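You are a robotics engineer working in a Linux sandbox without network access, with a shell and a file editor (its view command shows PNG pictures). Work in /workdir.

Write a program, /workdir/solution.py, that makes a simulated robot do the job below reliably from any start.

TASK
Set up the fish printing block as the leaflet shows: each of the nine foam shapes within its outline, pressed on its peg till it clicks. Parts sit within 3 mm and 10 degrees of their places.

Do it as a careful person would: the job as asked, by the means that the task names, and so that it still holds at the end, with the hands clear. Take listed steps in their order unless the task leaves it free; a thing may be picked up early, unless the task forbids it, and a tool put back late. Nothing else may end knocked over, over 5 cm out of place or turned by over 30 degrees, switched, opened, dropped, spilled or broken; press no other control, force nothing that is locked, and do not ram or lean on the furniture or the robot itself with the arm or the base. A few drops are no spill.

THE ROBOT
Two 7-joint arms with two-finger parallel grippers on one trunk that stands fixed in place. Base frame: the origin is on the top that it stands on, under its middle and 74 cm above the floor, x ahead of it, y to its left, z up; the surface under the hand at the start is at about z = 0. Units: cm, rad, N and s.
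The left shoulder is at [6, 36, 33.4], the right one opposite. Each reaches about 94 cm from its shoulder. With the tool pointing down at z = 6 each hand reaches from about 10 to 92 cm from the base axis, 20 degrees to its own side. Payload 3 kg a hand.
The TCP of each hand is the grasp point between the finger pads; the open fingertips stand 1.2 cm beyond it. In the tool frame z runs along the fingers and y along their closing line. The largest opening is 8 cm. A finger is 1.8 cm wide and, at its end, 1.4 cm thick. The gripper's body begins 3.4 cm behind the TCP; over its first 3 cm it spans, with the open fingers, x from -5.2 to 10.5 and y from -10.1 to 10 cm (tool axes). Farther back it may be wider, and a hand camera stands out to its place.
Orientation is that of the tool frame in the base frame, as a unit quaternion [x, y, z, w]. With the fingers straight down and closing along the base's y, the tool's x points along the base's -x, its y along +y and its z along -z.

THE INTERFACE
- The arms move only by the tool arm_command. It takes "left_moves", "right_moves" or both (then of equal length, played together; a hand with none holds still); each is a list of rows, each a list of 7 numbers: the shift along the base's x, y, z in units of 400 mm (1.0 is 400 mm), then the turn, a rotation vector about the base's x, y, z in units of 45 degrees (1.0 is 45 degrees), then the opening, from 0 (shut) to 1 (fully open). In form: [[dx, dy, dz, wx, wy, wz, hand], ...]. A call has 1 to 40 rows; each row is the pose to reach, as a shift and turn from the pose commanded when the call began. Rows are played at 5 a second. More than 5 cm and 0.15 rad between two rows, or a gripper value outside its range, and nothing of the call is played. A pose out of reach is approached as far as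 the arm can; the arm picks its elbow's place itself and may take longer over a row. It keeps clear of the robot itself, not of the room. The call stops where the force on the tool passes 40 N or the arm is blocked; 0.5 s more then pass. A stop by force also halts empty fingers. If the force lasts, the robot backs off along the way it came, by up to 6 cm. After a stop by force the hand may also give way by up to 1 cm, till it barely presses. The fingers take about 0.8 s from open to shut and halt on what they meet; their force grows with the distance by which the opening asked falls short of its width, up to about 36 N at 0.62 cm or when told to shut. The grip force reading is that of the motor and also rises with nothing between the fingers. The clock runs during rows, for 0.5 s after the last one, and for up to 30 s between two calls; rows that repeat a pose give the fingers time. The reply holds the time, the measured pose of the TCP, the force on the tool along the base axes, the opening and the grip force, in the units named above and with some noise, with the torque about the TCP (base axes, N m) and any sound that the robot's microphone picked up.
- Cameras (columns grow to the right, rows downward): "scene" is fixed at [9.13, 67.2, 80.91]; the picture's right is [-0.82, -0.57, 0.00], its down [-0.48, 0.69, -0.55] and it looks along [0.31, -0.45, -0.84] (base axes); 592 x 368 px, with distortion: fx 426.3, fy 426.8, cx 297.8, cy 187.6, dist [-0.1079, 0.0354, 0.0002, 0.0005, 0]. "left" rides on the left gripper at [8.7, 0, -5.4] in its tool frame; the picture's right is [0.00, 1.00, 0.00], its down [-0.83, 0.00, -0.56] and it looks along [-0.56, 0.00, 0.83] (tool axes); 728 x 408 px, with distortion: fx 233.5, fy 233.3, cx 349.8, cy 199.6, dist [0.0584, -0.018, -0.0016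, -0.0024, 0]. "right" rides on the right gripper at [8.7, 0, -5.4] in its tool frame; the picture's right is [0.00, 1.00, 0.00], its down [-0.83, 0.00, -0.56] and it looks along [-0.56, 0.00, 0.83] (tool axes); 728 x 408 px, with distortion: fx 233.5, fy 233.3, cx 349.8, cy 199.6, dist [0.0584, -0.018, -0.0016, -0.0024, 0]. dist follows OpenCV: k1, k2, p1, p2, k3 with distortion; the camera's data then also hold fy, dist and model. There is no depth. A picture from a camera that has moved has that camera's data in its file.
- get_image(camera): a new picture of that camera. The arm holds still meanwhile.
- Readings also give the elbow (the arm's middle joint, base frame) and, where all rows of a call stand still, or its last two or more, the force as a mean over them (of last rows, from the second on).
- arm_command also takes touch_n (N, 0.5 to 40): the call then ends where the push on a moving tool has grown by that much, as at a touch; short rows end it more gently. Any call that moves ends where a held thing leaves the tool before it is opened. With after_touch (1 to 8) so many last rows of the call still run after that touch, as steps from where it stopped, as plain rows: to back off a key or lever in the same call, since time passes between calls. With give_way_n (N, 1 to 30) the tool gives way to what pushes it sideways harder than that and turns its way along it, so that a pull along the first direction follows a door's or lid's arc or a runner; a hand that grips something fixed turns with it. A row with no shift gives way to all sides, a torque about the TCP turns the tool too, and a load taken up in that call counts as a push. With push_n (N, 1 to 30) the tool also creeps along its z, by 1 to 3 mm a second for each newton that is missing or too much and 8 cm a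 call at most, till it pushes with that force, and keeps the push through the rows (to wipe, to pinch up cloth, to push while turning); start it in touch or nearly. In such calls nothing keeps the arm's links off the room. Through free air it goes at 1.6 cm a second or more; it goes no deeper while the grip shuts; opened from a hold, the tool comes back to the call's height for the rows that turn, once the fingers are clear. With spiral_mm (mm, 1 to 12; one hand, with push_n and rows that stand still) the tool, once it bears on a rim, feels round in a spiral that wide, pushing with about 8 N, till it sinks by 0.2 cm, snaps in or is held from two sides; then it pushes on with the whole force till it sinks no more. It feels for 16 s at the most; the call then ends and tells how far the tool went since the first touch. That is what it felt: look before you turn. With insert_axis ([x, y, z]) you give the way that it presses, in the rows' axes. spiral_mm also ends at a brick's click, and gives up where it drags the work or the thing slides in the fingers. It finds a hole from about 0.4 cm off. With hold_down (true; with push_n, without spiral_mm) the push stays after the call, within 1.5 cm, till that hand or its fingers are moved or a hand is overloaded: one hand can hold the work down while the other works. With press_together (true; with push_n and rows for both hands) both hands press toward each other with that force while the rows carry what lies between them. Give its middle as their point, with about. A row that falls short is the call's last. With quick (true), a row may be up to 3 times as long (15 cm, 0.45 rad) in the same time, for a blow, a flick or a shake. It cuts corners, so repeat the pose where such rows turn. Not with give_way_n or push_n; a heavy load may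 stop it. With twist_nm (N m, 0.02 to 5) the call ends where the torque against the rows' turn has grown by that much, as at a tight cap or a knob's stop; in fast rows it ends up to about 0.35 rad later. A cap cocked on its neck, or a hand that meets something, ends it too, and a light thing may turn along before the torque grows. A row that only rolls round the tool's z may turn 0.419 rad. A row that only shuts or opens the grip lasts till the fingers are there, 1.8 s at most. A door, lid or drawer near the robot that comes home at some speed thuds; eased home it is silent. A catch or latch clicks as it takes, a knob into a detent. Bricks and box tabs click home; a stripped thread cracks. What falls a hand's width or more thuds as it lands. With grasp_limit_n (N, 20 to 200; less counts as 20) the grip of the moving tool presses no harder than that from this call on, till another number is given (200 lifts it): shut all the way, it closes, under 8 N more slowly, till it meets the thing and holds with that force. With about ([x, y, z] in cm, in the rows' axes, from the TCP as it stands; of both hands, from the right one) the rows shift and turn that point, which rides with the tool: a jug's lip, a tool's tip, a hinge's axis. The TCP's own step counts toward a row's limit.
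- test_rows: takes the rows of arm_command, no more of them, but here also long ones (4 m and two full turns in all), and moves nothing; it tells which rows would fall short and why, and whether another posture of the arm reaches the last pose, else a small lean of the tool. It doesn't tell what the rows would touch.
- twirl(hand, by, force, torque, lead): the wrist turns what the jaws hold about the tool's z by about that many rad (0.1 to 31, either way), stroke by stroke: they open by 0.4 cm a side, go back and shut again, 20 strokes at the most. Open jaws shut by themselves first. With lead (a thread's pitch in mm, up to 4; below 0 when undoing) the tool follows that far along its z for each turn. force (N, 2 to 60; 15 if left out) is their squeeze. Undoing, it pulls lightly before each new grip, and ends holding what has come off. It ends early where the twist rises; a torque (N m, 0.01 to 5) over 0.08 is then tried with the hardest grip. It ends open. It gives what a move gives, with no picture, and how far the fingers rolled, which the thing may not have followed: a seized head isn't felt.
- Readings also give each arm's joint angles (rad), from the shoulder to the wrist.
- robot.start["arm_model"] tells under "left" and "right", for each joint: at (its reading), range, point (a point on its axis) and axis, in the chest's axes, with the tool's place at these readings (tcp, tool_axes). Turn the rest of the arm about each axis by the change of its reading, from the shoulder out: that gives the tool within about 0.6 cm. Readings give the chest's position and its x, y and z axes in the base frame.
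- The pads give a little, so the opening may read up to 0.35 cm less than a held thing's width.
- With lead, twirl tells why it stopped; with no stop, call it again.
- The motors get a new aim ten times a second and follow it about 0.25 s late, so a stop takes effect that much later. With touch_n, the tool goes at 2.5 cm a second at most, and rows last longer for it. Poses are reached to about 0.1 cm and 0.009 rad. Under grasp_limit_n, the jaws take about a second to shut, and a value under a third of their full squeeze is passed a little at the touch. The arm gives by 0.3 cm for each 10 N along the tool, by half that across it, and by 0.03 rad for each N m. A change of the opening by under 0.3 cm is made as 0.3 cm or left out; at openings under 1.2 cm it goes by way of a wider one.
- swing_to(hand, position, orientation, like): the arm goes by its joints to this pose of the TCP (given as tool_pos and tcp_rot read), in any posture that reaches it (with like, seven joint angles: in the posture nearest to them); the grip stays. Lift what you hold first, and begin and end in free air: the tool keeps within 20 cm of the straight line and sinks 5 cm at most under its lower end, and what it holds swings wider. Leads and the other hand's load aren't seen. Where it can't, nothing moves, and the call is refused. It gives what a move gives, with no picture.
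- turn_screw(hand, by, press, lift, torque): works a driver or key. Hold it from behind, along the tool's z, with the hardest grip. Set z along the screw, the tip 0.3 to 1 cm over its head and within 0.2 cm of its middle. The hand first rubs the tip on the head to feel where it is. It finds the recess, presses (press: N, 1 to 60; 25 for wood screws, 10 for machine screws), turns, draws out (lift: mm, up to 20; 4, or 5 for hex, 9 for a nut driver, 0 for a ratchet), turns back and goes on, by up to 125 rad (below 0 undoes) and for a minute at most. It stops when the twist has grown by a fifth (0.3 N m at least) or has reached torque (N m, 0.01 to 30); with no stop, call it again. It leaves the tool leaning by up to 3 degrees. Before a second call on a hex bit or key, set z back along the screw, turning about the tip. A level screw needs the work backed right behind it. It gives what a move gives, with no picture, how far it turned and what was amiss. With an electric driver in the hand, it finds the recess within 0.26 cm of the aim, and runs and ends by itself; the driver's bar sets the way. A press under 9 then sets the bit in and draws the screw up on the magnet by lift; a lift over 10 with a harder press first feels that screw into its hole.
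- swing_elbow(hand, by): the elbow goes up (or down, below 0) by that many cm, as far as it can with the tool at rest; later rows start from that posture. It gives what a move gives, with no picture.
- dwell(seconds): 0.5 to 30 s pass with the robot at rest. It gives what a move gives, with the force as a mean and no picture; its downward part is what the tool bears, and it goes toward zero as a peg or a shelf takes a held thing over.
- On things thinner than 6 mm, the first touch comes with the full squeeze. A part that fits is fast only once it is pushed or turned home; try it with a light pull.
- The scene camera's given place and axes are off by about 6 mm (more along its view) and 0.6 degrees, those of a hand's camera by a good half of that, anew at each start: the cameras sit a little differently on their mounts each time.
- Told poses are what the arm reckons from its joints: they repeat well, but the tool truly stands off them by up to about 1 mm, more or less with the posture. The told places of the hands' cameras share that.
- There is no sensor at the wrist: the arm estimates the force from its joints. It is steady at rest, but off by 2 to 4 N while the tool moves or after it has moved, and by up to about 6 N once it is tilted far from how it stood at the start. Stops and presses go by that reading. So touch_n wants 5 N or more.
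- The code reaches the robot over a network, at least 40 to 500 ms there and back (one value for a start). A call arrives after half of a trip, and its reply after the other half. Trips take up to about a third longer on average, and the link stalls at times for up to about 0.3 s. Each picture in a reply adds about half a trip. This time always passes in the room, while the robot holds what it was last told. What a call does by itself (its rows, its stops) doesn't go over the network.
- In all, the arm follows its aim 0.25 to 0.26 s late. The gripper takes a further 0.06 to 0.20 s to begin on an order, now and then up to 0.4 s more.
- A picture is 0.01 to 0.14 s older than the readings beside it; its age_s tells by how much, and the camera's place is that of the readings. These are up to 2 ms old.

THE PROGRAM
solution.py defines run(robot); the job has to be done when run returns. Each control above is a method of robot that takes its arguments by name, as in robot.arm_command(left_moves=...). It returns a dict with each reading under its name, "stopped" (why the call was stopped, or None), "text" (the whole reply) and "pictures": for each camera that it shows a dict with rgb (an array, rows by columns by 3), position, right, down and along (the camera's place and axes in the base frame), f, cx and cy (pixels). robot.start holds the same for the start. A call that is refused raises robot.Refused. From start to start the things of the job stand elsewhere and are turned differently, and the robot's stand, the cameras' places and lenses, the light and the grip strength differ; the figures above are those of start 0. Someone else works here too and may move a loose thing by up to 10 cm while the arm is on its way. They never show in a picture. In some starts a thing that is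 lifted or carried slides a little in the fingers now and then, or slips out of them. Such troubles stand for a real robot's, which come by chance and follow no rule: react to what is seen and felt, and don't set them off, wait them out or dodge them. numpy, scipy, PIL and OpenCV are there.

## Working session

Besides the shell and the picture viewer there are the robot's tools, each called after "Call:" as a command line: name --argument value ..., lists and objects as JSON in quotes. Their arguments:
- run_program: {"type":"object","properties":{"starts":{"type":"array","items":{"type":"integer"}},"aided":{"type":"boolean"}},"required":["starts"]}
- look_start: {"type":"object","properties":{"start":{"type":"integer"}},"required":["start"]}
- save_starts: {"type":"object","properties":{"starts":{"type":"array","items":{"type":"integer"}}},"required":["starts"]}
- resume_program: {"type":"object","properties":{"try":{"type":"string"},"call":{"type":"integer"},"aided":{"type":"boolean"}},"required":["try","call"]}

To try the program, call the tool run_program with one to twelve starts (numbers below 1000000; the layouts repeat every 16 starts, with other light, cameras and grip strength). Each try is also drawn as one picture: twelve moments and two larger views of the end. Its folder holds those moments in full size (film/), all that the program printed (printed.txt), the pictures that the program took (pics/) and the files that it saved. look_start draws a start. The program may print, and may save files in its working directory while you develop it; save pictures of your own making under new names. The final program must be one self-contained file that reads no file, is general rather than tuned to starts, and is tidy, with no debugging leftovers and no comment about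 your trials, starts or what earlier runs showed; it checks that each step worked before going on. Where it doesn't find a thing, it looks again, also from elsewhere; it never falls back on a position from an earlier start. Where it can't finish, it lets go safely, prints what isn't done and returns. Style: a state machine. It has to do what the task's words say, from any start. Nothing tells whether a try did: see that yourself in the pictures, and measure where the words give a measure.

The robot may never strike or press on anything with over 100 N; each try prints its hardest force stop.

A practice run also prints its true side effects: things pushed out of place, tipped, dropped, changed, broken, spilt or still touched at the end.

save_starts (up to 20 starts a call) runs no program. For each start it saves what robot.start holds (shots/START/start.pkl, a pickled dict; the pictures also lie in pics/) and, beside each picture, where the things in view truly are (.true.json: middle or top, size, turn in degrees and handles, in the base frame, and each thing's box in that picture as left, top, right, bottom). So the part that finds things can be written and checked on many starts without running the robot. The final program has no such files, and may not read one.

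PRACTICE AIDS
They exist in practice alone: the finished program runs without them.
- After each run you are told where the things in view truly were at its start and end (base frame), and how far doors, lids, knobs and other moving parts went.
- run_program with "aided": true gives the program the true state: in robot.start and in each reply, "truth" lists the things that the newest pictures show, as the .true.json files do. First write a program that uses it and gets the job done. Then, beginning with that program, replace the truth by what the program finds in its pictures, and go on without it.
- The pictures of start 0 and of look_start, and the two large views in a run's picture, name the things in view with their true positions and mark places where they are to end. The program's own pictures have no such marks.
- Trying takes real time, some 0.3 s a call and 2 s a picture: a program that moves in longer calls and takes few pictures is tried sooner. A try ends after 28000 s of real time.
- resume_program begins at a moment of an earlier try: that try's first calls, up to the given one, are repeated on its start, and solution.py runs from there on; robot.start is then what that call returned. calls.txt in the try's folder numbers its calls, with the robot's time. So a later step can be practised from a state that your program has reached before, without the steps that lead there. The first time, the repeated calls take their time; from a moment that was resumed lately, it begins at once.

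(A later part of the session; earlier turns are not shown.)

```bash
cd /workdir; cat dev/p1_model.py dev/p3_arm.py
```

```text
"""Sets up the fish printing block: nine foam shapes, each pressed on its peg in the leaflet's order.

Units are cm, rad and N. A pose is a 4 x 4 matrix. The frame of a shape has its origin under the
middle of its socket and the axes that the block has once the shape is in place.
"""
from dataclasses import dataclass
from itertools import product

import cv2
import numpy as np
from scipy.ndimage import gaussian_filter1d
from scipy.spatial.transform import Rotation

# ---------------------------------------------------------------------------------------------
# Geometry
# ---------------------------------------------------------------------------------------------


def flat_pose(x=0.0, y=0.0, z=0.0, yaw=0.0):
    c, s = np.cos(yaw), np.sin(yaw)
    return np.array([[c, -s, 0, x], [s, c, 0, y], [0, 0, 1, z], [0, 0, 0, 1.0]])


def twist_pose(twist):
    """The pose of a shift (first three numbers) and a rotation vector (last three)."""
    pose = np.eye(4)
    pose[:3, :3] = cv2.Rodrigues(np.array(twist[3:], float))[0]
    pose[:3, 3] = twist[:3]
    return pose


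def turn_of(matrix):
    return Rotation.from_matrix(matrix[:3, :3]).as_rotvec()


def inverse(pose):
    result = np.eye(4)
    result[:3, :3] = pose[:3, :3].T
    result[:3, 3] = -pose[:3, :3].T @ pose[:3, 3]
    return result


def carry(pose, points):
    return np.asarray(points, float) @ pose[:3, :3].T + pose[:3, 3]


def raised(pose, height):
    return flat_pose(z=height) @ pose


def yaw_of(pose):
    return np.arctan2(pose[1, 0], pose[0, 0])


def tilt_of(pose):
    return np.arccos(np.clip(pose[2, 2], -1, 1))


def poses_agree(first, second, shift, turn):
    between = inverse(first) @ second
    return np.linalg.norm(between[:3, 3]) < shift and np.linalg.norm(turn_of(between)) < turn


def wrap(angle, period=2 * np.pi):
    return (angle + period / 2) % period - period / 2


def at_height(points, z):
    points = np.asarray(points, float)
    return np.concatenate([points, np.full(points.shape[:-1] + (1,), z)], axis=-1)


def unit(vectors):
    return vectors / np.maximum(np.linalg.norm(vectors, axis=-1, keepdims=True), 1e-9)


def rectangle(x0, x1, y0, y1):
    return np.array([(x0, y0), (x1, y0), (x1, y1), (x0, y1)], float)


def circle(x, y, radius, corners=24):
    angles = np.arange(corners) * 2 * np.pi / corners
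    return np.c_[x + radius * np.cos(angles), y + radius * np.sin(angles)]


def outward_normals(polygon):
    along = unit(np.roll(polygon, -1, axis=0) - polygon)
    return np.c_[along[:, 1], -along[:, 0]]


def grown(polygon, margin):
    after = outward_normals(polygon)
    before = np.roll(after, 1, axis=0)
    return polygon + margin * (before + after) / (1 + (before * after).sum(1))[:, None]


def polygon_distance(polygon, points):
    """How far points lie outside a convex, anticlockwise polygon (below 0: inside)."""
    normals = outward_normals(polygon)
    return (points[..., :2] @ normals.T - (normals * polygon).sum(1)).max(-1)


def polygon_gap(first, second):
    """How far apart two convex, anticlockwise polygons are at the least (below 0: they overlap)."""
    def beyond(polygon, points):
        normals = outward_normals(polygon)
        return ((points @ normals.T).min(0) - (normals * polygon).sum(1)).max()

    return max(beyond(first, second), beyond(second, first))


def footprint(pose, polygon):
    return carry(pose, at_height(polygon, 0.0))[:, :2]


def hull_of(points):
    """Indices of the points on their convex hull, anticlockwise."""
    return cv2.convexHull(np.float32(np.round(points[:, :2], 3)), returnPoints=False)[:, 0]


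def edge_samples(polygon, spacing, inset):
    """Points along a polygon, kept off its corners, with the outward normal at each."""
    points, normals = [], []
    ends = np.roll(polygon, -1, axis=0)
    for start, end, normal in zip(polygon, ends, outward_normals(polygon)):
        length = np.linalg.norm(end - start)
        free = min(inset / length, 0.25)
        count = max(1, int(round(length * (1 - 2 * free) / spacing)))
        share = free + (1 - 2 * free) * (np.arange(count) + 0.5) / count
        points.append(start + share[:, None] * (end - start))
        normals.append(np.tile(normal, (count, 1)))
    return np.vstack(points), np.vstack(normals)


def solve(residuals, start, spread, noise, rounds=4):
    """Robust Gauss-Newton. Each unknown has a prior about 0 with the given spread (0: fixed)."""
    x = np.array(start, float)
    spread = np.asarray(spread, float)
    free = np.flatnonzero(spread > 0)
    for _ in range(rounds):
        r = residuals(x)
        jacobian = np.array([(residuals(x + 1e-4 * np.eye(len(x))[i]) - r) / 1e-4 for i in free]).T
        scale = max(noise, 1.5 * np.median(np.abs(r)))
        weights = 1 / (1 + (r / (2 * scale)) ** 2) / scale ** 2
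        prior = 1 / spread[free] ** 2
        normal = jacobian.T @ (weights[:, None] * jacobian) + np.diag(prior)
        x[free] -= np.linalg.solve(normal, jacobian.T @ (weights * r) + prior * x[free])
    return x


# ---------------------------------------------------------------------------------------------
# The printing set
# ---------------------------------------------------------------------------------------------

BOARD = rectangle(-13.5, 13.5, -8.5, 8.5)
BOARD_HEIGHT = 2.6
PEG_WIDTH, PEG_HEIGHT = 0.9, 0.8
THICKNESS = 1.7
SEAM_HEIGHT, TOP_INSET = 1.2, 0.12
LEAFLET_WIDTH, LEAFLET_DEPTH, LEAFLET_HEIGHT, LEAFLET_LEAN = 42.0, 19.3, 26.5, 0.5


@dataclass(eq=False)
class Shape:
    """A foam shape. Its tint is (log R/G, log B/G) against the table's; its sides show a swell beyond its outline."""
    name: str
    outline: np.ndarray
    period: float
    tint: tuple
    grips: list
    swell: float = 0.0

    def __post_init__(self):
        self.shown = grown(self.outline, self.swell)
        self.corners = np.vstack([at_height(self.shown, 0.0), at_height(self.shown, SEAM_HEIGHT),
                                  at_height(grown(self.shown, -TOP_INSET), THICKNESS)])
        moments = cv2.moments(np.float32(self.outline))
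        self.middle = np.array([moments["m10"] / moments["m00"], moments["m01"] / moments["m00"], THICKNESS / 2])
        sides = outward_normals(self.outline)
        self.normals = np.vstack([at_height(sides, 0.0), (0, 0, -1), (0, 0, 1)])
        self.offsets = np.r_[(sides * self.outline).sum(1), 0.0, THICKNESS]
        self.turns = np.arange(0, 2 * np.pi - 0.01, self.period or np.pi / 9)

    def lowest(self, pose):
        return carry(pose, self.corners)[:, 2].min()

    def resting_face(self, pose):
        """The normal of the face that the shape falls on when it is let go in this pose."""
        downward = np.maximum(-self.normals @ pose[2, :3], 1e-6)
        return self.normals[((self.offsets - self.normals @ self.middle) / downward).argmin()]

    def settled(self, pose, level):
        """The pose in which the shape comes to rest on a surface at that level."""
        normal = pose[:3, :3] @ self.resting_face(pose)
        turn = unit(np.cross(normal, (0, 0, -1))) * np.arccos(np.clip(-normal[2], -1, 1))
        middle = flat_pose(*carry(pose, self.middle))
        pose = middle @ twist_pose(np.r_[0, 0, 0, turn]) @ inverse(middle) @ pose
        return raised(pose, level - self.lowest(pose))

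    def turned_like(self, pose, other):
        """Of the poses in which the shape looks the same, the one nearest to another."""
        between = inverse(pose) @ other
        difference = np.arctan2(between[1, 0] - between[0, 1], between[0, 0] + between[1, 1])
        return pose @ flat_pose(yaw=difference - wrap(difference, self.period) if self.period else difference)


@dataclass(eq=False)
class Place:
    """An outline on the block, with its peg."""
    shape: Shape
    peg: tuple

    def __post_init__(self):
        self.pose = flat_pose(*self.peg)
        self.outline = self.shape.outline + self.peg


def body_slice(x0, x1, peg):
    """A slice of the fish's body, whose back and belly are parabolas."""
    x = np.linspace(x0, x1, 4)
    half = 2.8 * (1 - (x / 9) ** 2)
    return np.vstack([np.c_[x, -half], np.c_[x, half][::-1]]) - (peg, 0)


def parallelogram(length, height, shear):
    return np.array([(-length - shear, -height), (length - shear, -height),
                     (length + shear, height), (-length + shear, height)]) / 2


# A grip is (direction of the closing line in degrees, shift of the fingers across that line).
FULL, HALF = 2 * np.pi, np.pi
HEAD = Shape("head", body_slice(-8.4, -4.9, -6.2), FULL, (0.61, -0.60), [(0, 0.0), (90, -0.9)], 0.015)
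TAIL = Shape("tail", np.array([(-2.1, -1.2), (2.1, -2.7), (2.1, 2.7), (-2.1, 1.2)]), FULL, (0.22, 1.0),
             [(0, 0.0), (90, -1.7)])
YELLOW = Shape("yellow stripe", body_slice(-4.4, -1.7, -3.05), FULL, (-0.06, -1.24), [(90, -0.95), (0, 0.0)])
RED = Shape("red stripe", body_slice(-1.2, 1.2, 0.0), HALF, (1.0, 0.17), [(90, 0.0), (0, 0.0)])
GREEN = Shape("green stripe", body_slice(1.7, 5.6, 3.65), FULL, (-0.98, -0.46), [(90, 1.35), (0, 0.0)], 0.005)
SMALL_FIN = Shape("small fin", parallelogram(2.8, 2.4, -1.2), HALF, (0.28, 0.43), [(26.6, -0.45), (90, 0.0)], 0.012)
LARGE_FIN = Shape("large fin", parallelogram(4.6, 2.6, 1.4), HALF, (-1.17, 0.22), [(-28.3, 0.65), (90, 0.0)], 0.008)
BUBBLE = Shape("bubble", circle(0, 0, 1.3), 0.0, (-0.72, 0.84), [(0, 0.0)], 0.022)
SHAPES = [HEAD, TAIL, YELLOW, RED, GREEN, SMALL_FIN, LARGE_FIN, BUBBLE]

# In the order of the leaflet's steps.
PLACES = [Place(HEAD, (-6.2, 0.0)), Place(TAIL, (8.2, 0.0)), Place(YELLOW, (-3.05, 0.0)), Place(RED, (0.0, 0.0)),
          Place(GREEN, (3.65, 0.0)), Place(SMALL_FIN, (0.4, -4.6)), Place(LARGE_FIN, (0.4, 4.7)),
          Place(BUBBLE, (-11.0, 3.1)), Place(BUBBLE, (-7.8, 5.8))]

# ---------------------------------------------------------------------------------------------
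# The arms
# ---------------------------------------------------------------------------------------------

DOWN = np.diag([-1.0, 1.0, -1.0, 1.0])
CAMERA_IN_TOOL = np.array([8.7, 0.0, -5.4])
CAMERA_TILT = np.radians(34.2)
FULL_OPENING = 8.0
FINGER_WIDTH, FINGER_THICKNESS, FINGER_REACH = 1.8, 1.4, 1.2

# A link's ball: the joint that it starts from, its shift along each joint's axis, its radius.
LINK_BALLS = np.array([
    (0, 33, 0, 0, 0, 0, 0, 0, 9.0), (0, 26, 0, 0, 0, 0, 0, 0, 7.5), (0, 19, 0, 0, 0, 0, 0, 0, 6.5),
    (0, 11, 0, 0, 0, 0, 0, 0, 6.5), (0, 0, 7, 0, 0, 0, 0, 0, 6.0), (0, 0, 0, 0, 0, 0, 0, 0, 6.0),
    (0, 0, -7, 0, 0, 0, 0, 0, 6.0), (0, 0, 0, -11, 0, 0, 0, 0, 6.5), (0, 0, 0, -21, 0, 0, 0, 0, 6.5),
    (3, 0, 0, 0, 6, 0, 0, 0, 7.0), (3, 0, 0, 0, -6, 0, 0, 0, 7.0), (4, 0, 0, 0, 0, 28, 0, 0, 7.0),
    (4, 0, 0, 0, 0, 18, 0, 0, 7.5), (4, 0, 0, 0, 0, 9, 7, 0, 5.0), (4, 0, 0, 0, 0, 9, -7, 0, 5.0),
    (4, 0, 0, 0, 0, 0, 8, 0, 5.0), (4, 0, 0, 0, 0, 0, -8, 0, 6.2), (4, 0, 0, 0, 0, 0, 0, 0, 6.0),
    (6, 0, 0, 0, 0, 0, 0, 14, 5.5), (6, 0, 0, 0, 0, 0, 0, 8, 5.5), (6, 0, 0, 0, 0, 0, 0, 2, 5.0)])
# A ball of the hand: its middle in the tool frame, its radius. The last one holds the fingertips and their load.
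HAND_BALLS = np.array([(x, y, -5.0, 1.6) for x in (-1.0, 1.0) for y in (-9.0, 9.0)]
                      + [(x, y, -5.2, 1.8) for x in (-1.5, 1.5) for y in (-4.5, 0.0, 4.5)]
                      + [(0, -8.0, -8.0, 2.8), (0, 8.0, -8.0, 2.8), (-3.5, 0, -7.5, 2.0), (8.9, 0, -6.0, 2.6),
                         (5.5, 0, -12.0, 3.2), (-5.0, 0, -12.0, 3.0), (0, 0, -1.5, 3.6)])
RADII = np.r_[LINK_BALLS[:, -1], HAND_BALLS[:, -1]]
UPPER_ARM, LOWER_ARM, WRIST_AND_HAND = slice(0, 9), slice(9, None), slice(17, None)


def tool_pose(position, yaw=0.0, tilt=0.0):
    """The tool pointing down, with its camera tilted toward the vertical, then turned by yaw."""
    return flat_pose(*position, yaw) @ twist_pose([0, 0, 0, 0, tilt, 0]) @ DOWN


def viewing_pose(target, distance, yaw=0.0, tilt=CAMERA_TILT):
    """The tool pose at which the hand camera looks straight at the target."""
    offset = CAMERA_IN_TOOL + distance * np.array([-np.sin(CAMERA_TILT), 0, np.cos(CAMERA_TILT)])
    return tool_pose(target, yaw, tilt) @ flat_pose(*-offset)


def camera_pose(picture):
    pose = flat_pose(*picture["position"])
    pose[:3, :3] = Rotation.from_matrix(np.array([picture["right"], picture["down"], picture["along"]]).T).as_matrix()
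    return pose


def rotations(axis, angles):
    x, y, z = axis
    cross = np.array([[0, -z, y], [z, 0, -x], [-y, x, 0]])
    return np.eye(3) + np.multiply.outer(np.sin(angles), cross) + np.multiply.outer(1 - np.cos(angles), cross @ cross)


def turned(matrices, vectors):
    return (matrices @ np.asarray(vectors)[..., None])[..., 0]


def angle_about(axis, start, end):
    """The turn about an axis that brings one vector toward another."""
    return np.arctan2(np.cross(start, end) @ axis, (start * end).sum(-1) - (start @ axis) * (end @ axis))


def angles_about_two(first, second, start, end, branch):
    """Turns about two crossing axes (the second one acts first) from one vector to another, and if they exist."""
    cosine, across = first @ second, np.cross(first, second)
    a = (end @ first - cosine * (start @ second)) / (1 - cosine ** 2)
    b = (start @ second - cosine * (end @ first)) / (1 - cosine ** 2)
    square = ((start * start).sum(-1) - a * a - b * b - 2 * a * b * cosine) / (across @ across)
    between = (a[:, None] * first + b[:, None] * second
               + (branch * np.sqrt(np.maximum(square, 0)))[:, None] * across)
    return angle_about(first, between, end), angle_about(second, start, between), square > -1e-3


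class Chain:
    """An arm's kinematics: three axes meet at the shoulder, the fifth and sixth at the wrist."""

    ROOM = np.array([0.15, 0.15, 0.15, 0.06, 0.15, 0.12, 0.2])
    ROLLS = np.r_[0.0, np.outer(np.r_[0.05, 0.12, np.arange(0.25, 3.1, 0.2)], (1, -1)).ravel()]

    def __init__(self, model, chest):
        self.zero = np.array(model["at"], float)
        self.low, self.high = np.array(model["range"], float).T
        self.points = np.array(model["point"], float) + chest
        self.axes = unit(np.array(model["axis"], float))
        self.tool = flat_pose(*(np.array(model["tcp"]) + chest))
        self.tool[:3, :3] = Rotation.from_matrix(np.array(model["tool_axes"]).T).as_matrix()
        self.shoulder, self.wrist = self.points[0], self.points[4]
        self.straight_wrist = wrap(self.zero[5] + angle_about(self.axes[5], self.axes[6], self.axes[4]), np.pi)

    def forward(self, joints):
        """The tool's pose, and a point and the axis of each joint, for a posture or an array of them."""
        pose = np.tile(np.eye(4), joints.shape[:-1] + (1, 1))
        rotation, shift = pose[..., :3, :3], pose[..., :3, 3]
        points, axes = np.empty((2,) + joints.shape + (3,))
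        for i, (point, axis) in enumerate(zip(self.points, self.axes)):
            points[..., i, :], axes[..., i, :] = rotation @ point + shift, rotation @ axis
            rotation[:] = rotation @ rotations(axis, joints[..., i] - self.zero[i])
            shift[:] = points[..., i, :] - rotation @ point
        return pose @ self.tool, points, axes

    def balls(self, joints):
        """The middles of the balls that enclose the arm."""
        pose, points, axes = self.forward(joints)
        links = points[..., LINK_BALLS[:, 0].astype(int), :] - np.sign(self.axes[0, 2]) * LINK_BALLS[:, 1:8] @ axes
        hand = HAND_BALLS[:, :3] @ pose[..., :3, :3].swapaxes(-1, -2) + pose[..., None, :3, 3]
        return np.concatenate([links, hand], axis=-2)

    def leeways(self, joints):
        """How far each joint is from its limits, and the wrist from straight, as shares of the room to keep."""
        return np.concatenate([np.minimum(joints - self.low, self.high - joints) / self.ROOM,
                               np.abs(joints[..., 5:6] - self.straight_wrist) / 0.18], axis=-1)

    def leeway(self, joints):
        return self.leeways(joints).min(-1)

    def follow(self, joints, target):
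        """The posture in which a short straight move to the target ends, or None."""
        joints = np.array(joints, float)
        for _ in range(25):
            pose, points, axes = self.forward(joints)
            error = np.r_[(target[:3, 3] - pose[:3, 3]) / 30, turn_of(target @ inverse(pose))]
            if np.abs(error).max() < 2e-3:
                return joints if self.leeway(joints) > 0.5 else None
            jacobian = np.hstack([np.cross(axes, pose[:3, 3] - points) / 30, axes]).T
            step = jacobian.T @ np.linalg.solve(jacobian @ jacobian.T + 1e-3 * np.eye(6), error)
            joints += step * min(1.0, 0.15 / np.abs(step).max())
        return None

    def awkwardness(self, joints):
        """0 for an upright arm with room in all joints."""
        tight = np.maximum(2.5 - self.leeways(joints), 0)
        stretch = np.maximum(1.0 - joints[..., 3], 0)
        return 0.8 * joints[..., 2] ** 2 + 0.25 * joints[..., 4] ** 2 + 0.25 * (tight ** 2).sum(-1) + 4 * stretch ** 2

    def postures(self, target):
        """The postures that reach a pose, the least awkward first."""
        axes, shoulder, wrist = self.axes, self.shoulder, self.wrist
        offset, reference = target[:3, 3] - shoulder, self.points[6] - wrist
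        swivel = np.arctan2(offset[1], offset[0]) - np.arctan2(reference[1], reference[0])
        plain_roll = (yaw_of(target) - yaw_of(self.tool) - swivel) * np.sign(axes[6, 2])
        roll = np.tile(plain_roll + self.ROLLS, 4)
        wrist_branch, shoulder_branch = np.repeat([(1, 1), (1, -1), (-1, 1), (-1, -1)], len(self.ROLLS), axis=0).T
        whole = target @ inverse(self.tool)
        unroll = rotations(axes[6], -roll)
        rotation = whole[:3, :3] @ unroll
        span = carry(whole, self.points[6] + turned(unroll, wrist - self.points[6])) - shoulder

        fore, upper = wrist - self.points[3], shoulder - self.points[3]
        lengths = np.linalg.norm([fore, upper], axis=1)
        cosine = (lengths @ lengths - (span * span).sum(1)) / (2 * lengths.prod())
        bend = angle_about(axes[3], fore, upper) - np.arccos(np.clip(cosine, -1, 1))
        seen = turned(rotations(axes[3], -bend), upper) - fore
        fifth, sixth, exists = angles_about_two(axes[4], axes[5], turned(rotation.transpose(0, 2, 1), -span), seen,
                                                wrist_branch)
        rest = rotation @ (rotations(axes[3], bend) @ rotations(axes[4], fifth)
                           @ rotations(axes[5], sixth)).transpose(0, 2, 1)
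        first, second, _ = angles_about_two(axes[0], axes[1], np.tile(axes[2], (len(roll), 1)), rest @ axes[2],
                                            shoulder_branch)
        last = (rotations(axes[0], first) @ rotations(axes[1], second)).transpose(0, 2, 1) @ rest
        third = angle_about(axes[2], axes[1], last @ axes[1])

        middle = (self.low + self.high) / 2
        joints = middle + wrap(self.zero + np.c_[first, second, third, bend, fifth, sixth, roll] - middle)
        joints = joints[exists & (np.abs(cosine) < 0.995) & (self.leeway(joints) >= 1) & (np.abs(joints[:, 2]) < 1.4)]
        return joints[np.argsort(self.awkwardness(joints))]


class Setback(Exception):
    """A step did not go as it should."""


class Refusal(Setback):
    """The robot turned a call down, and nothing moved."""


class Link:
    """The robot with its latest readings."""

    def __init__(self, robot):
        self.robot = robot
        self.readings = dict(robot.start)

    def call(self, control, **arguments):
        try:
            reply = getattr(self.robot, control)(**arguments)
        except self.robot.Refused as refusal:
            raise Refusal(f"{control} was refused: {refusal}") from refusal
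        self.readings.update(reply)
        return reply


class Arm:
    def __init__(self, link, side):
        self.link, self.side = link, side
        self.chain = Chain(link.readings["arm_model"][side], np.array(link.readings["chest position"]))
        self.outward = np.sign(self.chain.shoulder[1])
        self.rest = self.chain.postures(tool_pose((39, 51 * self.outward, 50)))[0]
        self.asked_opening = FULL_OPENING
        self.mount = inverse(self.pose) @ camera_pose(link.readings["pictures"][side])
        self.calibrated = False
        self.table_tint = None
        self.level = 0.0
        self.unreached = []

    def reading(self, name):
        return np.array(self.link.readings[f"{self.side}_{name}"], float)

    @property
    def pose(self):
        pose = flat_pose(*self.reading("tool_pos"))
        pose[:3, :3] = Rotation.from_quat(self.reading("tcp_rot")).as_matrix()
        return pose

    @property
    def joints(self):
        return self.reading("joint angles")

    @property
    def opening(self):
        return float(self.reading("opening"))

    @property
    def push(self):
        return self.reading("ft_force")[2]

    def is_at(self, tool, shift=0.5, turn=0.04):
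        return poses_agree(self.pose, tool, shift, turn)

    def balks_at(self, tool):
        """Whether the arm has already failed to come to much the same pose."""
        return any(poses_agree(tool, pose, 1.5, 0.2) for pose in self.unreached)

    def look(self):
        picture = self.link.call("get_image", camera=self.side)["pictures"][self.side]
        return View(picture, self.pose, self.mount, self.table_tint)

    def play(self, twists, **options):
        grip = float(np.clip(self.asked_opening / FULL_OPENING, 0, 1))
        rows = [(twist[:3] / 40).tolist() + (twist[3:] / (np.pi / 4)).tolist() + [grip] for twist in twists]
        return self.link.call("arm_command", **{f"{self.side}_moves": rows}, **options)

    def twist_to(self, tool):
        return np.r_[tool[:3, 3] - self.pose[:3, 3], turn_of(tool @ inverse(self.pose))]

    def move(self, tool, step=3.0, **options):
        """Goes to a pose along a straight line, in rows of the given length."""
        twist = self.twist_to(tool)
        count = max(np.linalg.norm(twist[:3]) / step, np.linalg.norm(twist[3:]) / 0.12, 1)
        count = min(int(np.ceil(count)), 40)
        return self.play(np.linspace(0, twist, count + 1)[1:], **options)

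    def rise(self, height):
        return self.move(raised(self.pose, max(height, 0)), step=2.0)

    def set_opening(self, opening):
        self.asked_opening = opening
        return self.play(np.zeros((2, 6)))

    def swing(self, joints):
        tool = self.chain.forward(joints)[0]
        return self.link.call("swing_to", hand=self.side, position=tool[:3, 3].tolist(), like=joints.tolist(),
                              orientation=Rotation.from_matrix(tool[:3, :3]).as_quat().tolist())
```

```bash
cd /workdir; cat dev/p4_plan.py
```

```text
# ---------------------------------------------------------------------------------------------
# Planning
# ---------------------------------------------------------------------------------------------

STAND_BALLS = np.array([(0, 0, 3, 5.5), (2, 0, 11, 5.5), (-5, 0, 17, 5.0), (-12, 0, 25, 5.0)])
TIP_HEIGHT = 0.45
RELEASE_HEIGHT = 0.45
RELEASE_OPENING = 0.6
PICK_HOVER, PUT_HOVER = 10.0, 7.0
LEANS = (-0.35, 0.0, 0.3, 0.6, 0.9)
# A plan that costs less than this is good enough.
EASY = 4.5
# A pad's face as a grid (x and z of the tool), with one more ring of points around it.
PAD_GRID = np.stack(np.meshgrid(np.linspace(-1.2, 1.2, 9), np.linspace(-0.9, 1.5, 9)), -1)


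@dataclass(eq=False)
class Part:
    """A foam shape where it was last seen."""
    shape: Shape
    pose: np.ndarray
    sure: bool = True

    @property
    def middle(self):
        return carry(self.pose, self.shape.middle)

    @property
    def upright(self):
        return tilt_of(self.pose) < 0.06

    def distance(self, other):
        return np.linalg.norm(self.middle[:2] - other.middle[:2])


@dataclass(eq=False)
class Grip:
    """The tool's pose in a shape's frame and the shape's width between the pads. A firm one will do for the peg."""
    tool: np.ndarray
    width: float
    cost: float
    firm: bool = True


@dataclass(eq=False)
class Stance:
    """An arm's posture for a tool pose, and the one from which it comes down to it."""
    tool: np.ndarray
    joints: np.ndarray
    above: np.ndarray
    cost: float


@dataclass(eq=False)
class Plan:
    """How to take a part, and where to bring it: on its peg, or aside to be taken anew."""
    arm: Arm
    part: Part
    grip: Grip
    opening: float
    pick: Stance
    put: Stance
    aside: bool = False


def tip_depth(lean):
    """How far the fingertips reach below the TCP."""
    return FINGER_REACH * np.cos(lean) + FINGER_WIDTH / 2 * abs(np.sin(lean))


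def pinch(shape, tool):
    """Centres a tool pose on the shape. Gives it, the width held, and how badly the pads meet the shape."""
    normals = shape.normals @ tool[:3, :3]
    slopes = np.where(np.abs(normals[:, 1]) < 1e-6, 1e-6, normals[:, 1])
    bounds = (shape.offsets - shape.normals @ tool[:3, 3] - PAD_GRID @ normals[:, ::2].T) / slopes
    highs, lows = bounds[..., slopes > 0].min(-1), bounds[..., slopes < 0].max(-1)
    widths = highs - lows
    met = np.pad(widths[1:-1, 1:-1] > 0, 1)
    if met.sum() < 10:
        return tool, 0.0, np.inf
    high, low = highs[met].max(), lows[met].min()
    skew = high - low - widths[met].max()
    slants = np.array([highs[widths > 0].max() - high, low - lows[widths > 0].min()]) / 0.3
    return tool @ flat_pose(y=(high + low) / 2), high - low, 2 * skew + 14 * slants @ slants + 2 * (1 - met.sum() / 49)


def firm_grips(shape, leans=(0.0,)):
    """The shape's own grips, for when it lies flat and the right way up."""
    grips = []
    for rank, (direction, shift) in enumerate(shape.grips):
        for flip, lean in product((0, np.pi), leans):
            position = (0, shift, TIP_HEIGHT + tip_depth(lean) - 0.45 * abs(np.sin(lean)))
            tool = flat_pose(yaw=np.radians(direction)) @ tool_pose(position, flip - np.pi / 2, lean)
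            tool, width, _ = pinch(shape, tool)
            grips.append(Grip(tool, width, 0.5 * rank + 4 * abs(lean)))
    return grips


def release_lean(shape, tool):
    """The lean at which to let go of a gripped shape so that it ends the most nearly flat and upright, with a cost."""
    def cost(lean):
        pose = tool_pose((0, 0, 0), 0, lean) @ inverse(tool)
        face = shape.resting_face(pose)
        return 12 * (1 + face[2]) + 8 * np.arccos(np.clip(-pose[2, :3] @ face, -1, 1)) + abs(lean)

    return min((cost(lean), lean) for lean in np.arange(LEANS[0], LEANS[-1] + 0.01, 0.05))


def makeshift_grips(part):
    """Grips for a part that lies any way up. Those cost the least that let the hand turn it upright."""
    shape, floor = part.shape, part.shape.lowest(part.pose)
    axis = part.pose[:3, 2] if abs(part.pose[2, 2]) < 0.9 else part.pose[:3, 0]
    grips = []
    for yaw, lean in product(np.arctan2(axis[1], axis[0]) + np.arange(24) * np.pi / 12, LEANS):
        turning, _ = release_lean(shape, inverse(part.pose) @ tool_pose((0, 0, 0), yaw, lean))
        for shift, height in product((0.0, -0.9, 0.9), (0.3, 0.9, 1.5, 2.3)):
            spot = part.middle[:2] + shift * np.array([np.cos(yaw), np.sin(yaw)])
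            tool = tool_pose((*spot, floor + height + tip_depth(lean)), yaw, lean)
            tool, width, flaw = pinch(shape, inverse(part.pose) @ tool)
            if flaw < 6 and width < FULL_OPENING - 0.8:
                grips.append(Grip(tool, width, 1 + flaw + turning + abs(lean) + 0.3 * abs(shift), firm=False))
    return grips


def finger_room(tool, width, opening, obstacles):
    """How near the fingers come to any of the obstacles (polygon, top) while they open or shut."""
    lean = np.arctan2(-tool[2, 0], -tool[2, 2])
    flat = flat_pose(*tool[:2, 3], yaw=np.arctan2(-tool[0, 1], tool[1, 1]))
    tip = tool[2, 3] - tip_depth(lean)
    room = 3.0
    for polygon, top in obstacles:
        height = top - tip
        if height > -0.1 and polygon_distance(polygon, tool[:2, 3]) < 10:
            half = FINGER_WIDTH / 2 + 0.1 * max(height - 1.7, 0) + max(height, 1.0) * abs(np.tan(lean))
            outer = opening / 2 + FINGER_THICKNESS + 0.72 * max(height - 1.7 * np.cos(lean), 0)
            for near, far in ((width / 2, outer), (-outer, -width / 2)):
                room = min(room, polygon_gap(footprint(flat, rectangle(-half, half, near, far)), polygon))
    return room


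def ball_gap(middles, radii, other_middles, other_radii):
    squares = ((middles ** 2).sum(-1)[..., None] + (other_middles ** 2).sum(-1)[..., None, :]
               - 2 * middles @ other_middles.swapaxes(-1, -2))
    return (np.sqrt(np.maximum(squares, 0)) - radii[:, None] - other_radii).min((-1, -2))


def crowding(clearance):
    """The cost of coming that near to something."""
    return 0.2 * np.maximum(3 - clearance, 0) ** 2 + 10 * np.maximum(0.95 - clearance, 0)


def prism_of(points):
    """The outline and the top of a low thing."""
    return points[hull_of(points), :2], points[:, 2].max()


class Table:
    """What is known of the things on the table, and the ways for the arms among them."""

    def __init__(self, arms):
        self.arms = arms
        self.leaflet = None
        self.block = None
        self.loose = []
        self.covered = []
        self.random = np.random.default_rng(0)

    # What is where

    @property
    def level(self):
        return self.block[2, 3] - BOARD_HEIGHT

    def leaflet_distance(self, points):
        x, y, z = np.moveaxis(carry(inverse(self.leaflet), points), -1, 0)
        front = (LEAFLET_LEAN * z - x) / np.hypot(1, LEAFLET_LEAN)
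        return np.max([front, x - LEAFLET_DEPTH, np.abs(y) - LEAFLET_WIDTH / 2, z - LEAFLET_HEIGHT], axis=0)

    def loose_prisms(self, but=None):
        return [prism_of(carry(part.pose, part.shape.corners)) for part in self.loose if part is not but]

    def obstacles(self, but=None):
        """Outlines and tops of the low things."""
        things = self.loose_prisms(but) + [(footprint(self.block, BOARD), self.block[2, 3])]
        peg = rectangle(*PEG_WIDTH * np.array([-0.5, 0.5, -0.5, 0.5]))
        for place in PLACES:
            outline, height = (place.outline, THICKNESS) if place in self.covered else (peg + place.peg, PEG_HEIGHT)
            things.append((footprint(self.block, outline), self.block[2, 3] + height))
        return things

    def patches(self, view, shape):
        """The patches in a picture that may be a loose part of this shape."""
        found = []
        seated = [self.block @ place.pose for place in self.covered if place.shape is shape]
        for patch in patches_of(view, shape, seated):
            x, y, _ = spot = view.on_plane(patch.middle, self.level + THICKNESS / 2)
            within = WORK_AREA[0] < x < WORK_AREA[1] and WORK_AREA[2] < y < WORK_AREA[3]
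            on_leaflet = self.leaflet_distance(np.linspace(view.eye, spot, 60)).min() < 0.6
            if within and not on_leaflet and patch.area > 0.8 * view.scale_at(spot) ** 2:
                found.append(patch)
        return found

    def patch_near(self, view, shape, point):
        """The patch of this shape that lies nearest to a point and within 5 cm of it, or None."""
        def distance(patch):
            return np.linalg.norm(patch.middle - view.project(point)) / view.scale_at(point)

        return min((patch for patch in self.patches(view, shape) if distance(patch) < 5), key=distance, default=None)

    def sightings(self, view, shape):
        """The loose parts of a shape that a picture shows, the best first."""
        found = []
        for patch in self.patches(view, shape):
            spot = view.on_plane(patch.middle, self.block[2, 3] + THICKNESS / 2)
            on_block = polygon_distance(footprint(self.block, BOARD), spot) < 0
            pose = fit_lying(view, shape, patch, self.level + BOARD_HEIGHT * on_block)
            found.append((silhouette_error(view, shape, pose, patch) + (on_block or not patch.whole), pose))
        return [Part(shape, pose, error < 1) for error, pose in sorted(found, key=lambda item: item[0]) if error < 8]

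    def observe(self, view):
        """Brings the loose parts up to date with a picture."""
        loose = []
        for shape in SHAPES:
            count = sum(place.shape is shape and place not in self.covered for place in PLACES)
            seen = self.sightings(view, shape) if count else []
            known = sorted((part for part in self.loose if part.shape is shape),
                           key=lambda part: -min((part.distance(other) for other in seen), default=0))
            kept = []
            for part in sorted(seen + known, key=lambda part: not part.sure):
                if all(part.distance(other) > 2.4 for other in kept):
                    kept.append(part)
            loose += kept[:count]
        self.loose = loose

    # Where an arm can be

    def clearance(self, arm, joints, travelling=False, other_parked=False):
        """How far an arm keeps from the robot and the room, in a posture or an array of them."""
        balls = arm.chain.balls(joints)
        other = next(other for other in self.arms if other is not arm)
        fixed = np.vstack([other.chain.balls(other.rest if other_parked else other.joints), STAND_BALLS[:, :3]])
        moving, radii = balls[..., LOWER_ARM, :], RADII[LOWER_ARM]
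        bottoms = moving[..., 2] - radii
        hand, upper_arm = balls[..., WRIST_AND_HAND, :], balls[..., UPPER_ARM, :]
        gaps = [0.6 * ball_gap(moving, radii, fixed, np.r_[RADII, STAND_BALLS[:, 3] - 1.0]),
                ball_gap(hand, RADII[WRIST_AND_HAND], upper_arm, RADII[UPPER_ARM])]
        if self.leaflet is None:
            gaps.append(bottoms.min(-1) - LEAFLET_HEIGHT)
        else:
            gaps.append((self.leaflet_distance(moving) - radii).min(-1) - 1.0)
        if travelling:
            gaps.append(bottoms.min(-1) - BOARD_HEIGHT - THICKNESS - 1.0)
        elif self.block is not None:
            heights = bottoms - self.level - 0.3
            for polygon, top in self.loose_prisms() + [(footprint(self.block, BOARD), self.block[2, 3] + THICKNESS)]:
                beside = polygon_distance(polygon, moving) - radii - 0.5
                heights = np.minimum(heights, np.maximum(bottoms - top, beside))
            gaps.append(5 * heights[..., :-1].min(-1))
        return np.min(gaps, axis=0)

    def stance(self, arm, tool, rise=0.0):
        """The best posture for a tool pose that the arm can also leave straight upward, or None."""
        postures = arm.chain.postures(tool)
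        if len(postures) == 0 or arm.balks_at(tool):
            return None
        clearances = self.clearance(arm, postures, other_parked=True)
        postures, clearances = postures[clearances > 0.3], clearances[clearances > 0.3]
        costs = arm.chain.awkwardness(postures) + crowding(clearances)
        best = None
        for index in np.argsort(costs)[:8]:
            if best and best.cost < costs[index] + 0.5:
                break
            joints = postures[index]
            above = arm.chain.follow(joints, raised(tool, rise))
            if above is not None and arm.chain.leeway(above) > 0.9:
                clearance = self.clearance(arm, np.linspace(joints, above, 4), other_parked=True).min()
                cost = arm.chain.awkwardness(joints) + crowding(clearance)
                if clearance > 0.3 and (best is None or cost < best.cost):
                    best = Stance(tool, joints, above, cost)
        return best

    def route(self, arm, goal, roundabout=False):
        """Postures between which the arm can swing freely to the goal, or None."""
        start = arm.joints
        at_start, at_goal = self.clearance(arm, np.array([start, goal]), travelling=True) - 0.3

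        def free(first, last):
            way = np.linspace(*np.broadcast_arrays(first, last), 20)
            need = np.minimum(at_start + 3 * np.abs(way - start)[..., :6].max(-1),
                              at_goal + 3 * np.abs(way - goal)[..., :6].max(-1))
            return (self.clearance(arm, way, travelling=True) >= np.minimum(need, 3.0)).all(0)

        if not roundabout and free(start, goal):
            return [goal]
        for spread in (0.15, 0.3, 0.5, 0.8, 0.8)[roundabout:]:
            shares = self.random.uniform(0.1, 0.9, (120, 1))
            vias = start + shares * (goal - start) + self.random.normal(0, spread, (120, 7))
            vias = vias[(arm.chain.leeway(vias) > 1) & (self.clearance(arm, vias, travelling=True) > 3)]
            vias = vias[free(start, vias) & free(vias, goal)] if len(vias) else vias
            if len(vias):
                lengths = np.linalg.norm(vias - start, axis=1) + np.linalg.norm(vias - goal, axis=1)
                return [vias[lengths.argmin()], goal]
        return None

    # How a part can be taken and put

    def opening_for(self, part, grip, tool):
        """The opening that leaves the fingers the most room on both sides, and that room."""
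        obstacles = self.obstacles(but=part)
        openings = np.minimum(grip.width + np.array([2.4, 1.6, 1.1, 0.7]), FULL_OPENING)
        rooms = [min((opening - grip.width) / 2, finger_room(tool, grip.width, opening, obstacles))
                 for opening in openings]
        return openings[np.argmax(rooms)], max(rooms)

    def picks(self, arm, part, grip):
        """The ways to take a part with a grip: (cost, opening, stance)."""
        for turn in part.shape.turns if grip.firm else [0.0]:
            tool = part.pose @ flat_pose(yaw=turn) @ grip.tool
            opening, room = self.opening_for(part, grip, tool)
            stance = self.stance(arm, tool, PICK_HOVER) if room > 0.15 else None
            if stance:
                yield stance.cost + grip.cost + 3 * max(0.8 - room, 0), opening, stance

    def puts(self, arm, place, grip):
        """The ways to set a part on its peg with a grip: (cost, stance)."""
        neighbours = [(footprint(self.block, other.outline), self.block[2, 3] + THICKNESS) for other in self.covered]
        for turn in place.shape.turns:
            tool = self.block @ place.pose @ flat_pose(z=RELEASE_HEIGHT, yaw=turn) @ grip.tool
            room = finger_room(tool, grip.width, grip.width + RELEASE_OPENING, neighbours)
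            stance = self.stance(arm, tool, PUT_HOVER) if room > 0.1 else None
            if stance:
                yield stance.cost + 2 * max(0.8 - room, 0), stance

    def direct_plan(self, part, place):
        """The cost of the best plan that brings a part straight to its peg, and that plan."""
        best = (np.inf, None)
        for arm, grip in product(self.arms, firm_grips(part.shape) if part.upright else []):
            puts = list(self.puts(arm, place, grip))
            picks = self.picks(arm, part, grip) if puts else ()
            for (pick_cost, opening, pick), (put_cost, put) in product(picks, puts):
                cost = pick_cost + put_cost + 0.15 * np.linalg.norm(pick.joints - put.joints)
                cost += 0.3 * np.linalg.norm(arm.pose[:3, 3] - pick.tool[:3, 3]) / 50
                if cost < best[0]:
                    best = (cost, Plan(arm, part, grip, opening, pick, put))
        return best

    def takings(self, part, count):
        """The best ways to take a part so as to move it aside: (cost, arm, grip, opening, stance)."""
        grips = makeshift_grips(part) + (firm_grips(part.shape, LEANS[:-1]) if part.upright else [])
        options = []
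        for grip in sorted(grips, key=lambda grip: grip.cost):
            if len(options) == count and grip.cost + 1 > options[-1][0]:
                break
            options += [(cost, arm, grip, opening, pick) for arm in self.arms
                        for cost, opening, pick in self.picks(arm, part, grip)]
            options = sorted(options, key=lambda option: option[0])[:count]
        return options

    def free_spots(self, part, near):
        """Bare places within both arms' reach, the best first."""
        spots = np.array(list(product(np.arange(20.0, 54, 3), np.arange(-36.0, 37, 3))))
        room = np.min([polygon_distance(polygon, spots) for polygon, _ in self.obstacles(but=part)]
                      + [self.leaflet_distance(at_height(spots, 0.0)) - 4], axis=0)
        reach = np.array([np.linalg.norm(spots - arm.chain.shoulder[:2], axis=1) for arm in self.arms])
        costs = (4 * np.maximum(8.5 - room, 0) + 2 * np.maximum(np.abs(reach - 54) - 19, 0).sum(0)
                 + 0.2 * np.linalg.norm(spots - near[:2], axis=1))
        return [spots[index] for index in np.argsort(costs) if room[index] > 5.0]

    def onward_cost(self, part, pose, place):
        """The cost of going on with a part let go in that pose: to its peg, or a quarter turn nearer upright."""
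        before, part.pose = part.pose, part.shape.settled(pose, self.level)
        if part.upright:
            cost = self.direct_plan(part, place)[0] if place else 0.0
        else:
            taking = min((option[0] for option in self.takings(part, 1)), default=np.inf)
            cost = taking - 12 * (1 - part.pose[2, 2]) + 3.5
        part.pose = before
        return min(cost, 20.0)

    def put_aside(self, arm, part, grip, joints, place=None):
        """A stance to lay a part on the bare table (or None), after the cost of going on from there."""
        _, lean = release_lean(part.shape, grip.tool)
        depth = max(-part.shape.lowest(tool_pose((0, 0, 0), 0, lean) @ inverse(grip.tool)), tip_depth(lean) + 0.1)
        best = (np.inf, None)
        for spot in self.free_spots(part, arm.chain.forward(joints)[0][:3, 3])[:40:4]:
            tools = [tool_pose((*spot, self.level + depth), yaw, lean) for yaw in np.arange(8) * np.pi / 4]
            tools = [tool for tool in tools if self.opening_for(part, grip, tool)[1] > 0.35]
            stances = filter(None, (self.stance(arm, tool, PICK_HOVER) for tool in tools))
            for stance in sorted(stances, key=lambda s: s.cost + 0.3 * np.linalg.norm(s.joints - joints))[:3]:
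                cost = self.onward_cost(part, stance.tool @ inverse(grip.tool), place)
                if cost < best[0]:
                    best = (cost, stance)
                if cost < EASY:
                    return best
        return best

    def aside_plan(self, part, place=None):
        """The cost of the best plan that moves a part to a better spot, and that plan."""
        for cost, arm, grip, opening, pick in self.takings(part, 4):
            onward, put = self.put_aside(arm, part, grip, pick.joints, place)
            if put:
                return cost + onward + 1.5, Plan(arm, part, grip, opening, pick, put, aside=True)
        return np.inf, None

    def plan_for(self, parts, place):
        """The next plan that serves to bring one of these parts to the place, or None."""
        plans = [self.direct_plan(part, place) for part in parts]
        if min(cost for cost, _ in plans) > EASY:
            plans += [self.aside_plan(part, place) for part in parts]
        _, plan = min(plans, key=lambda item: item[0])
        for neighbour in self.loose:
            if plan is None and neighbour not in parts and min(map(neighbour.distance, parts)) < 8:
                plan = self.aside_plan(neighbour)[1]
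        return plan
```

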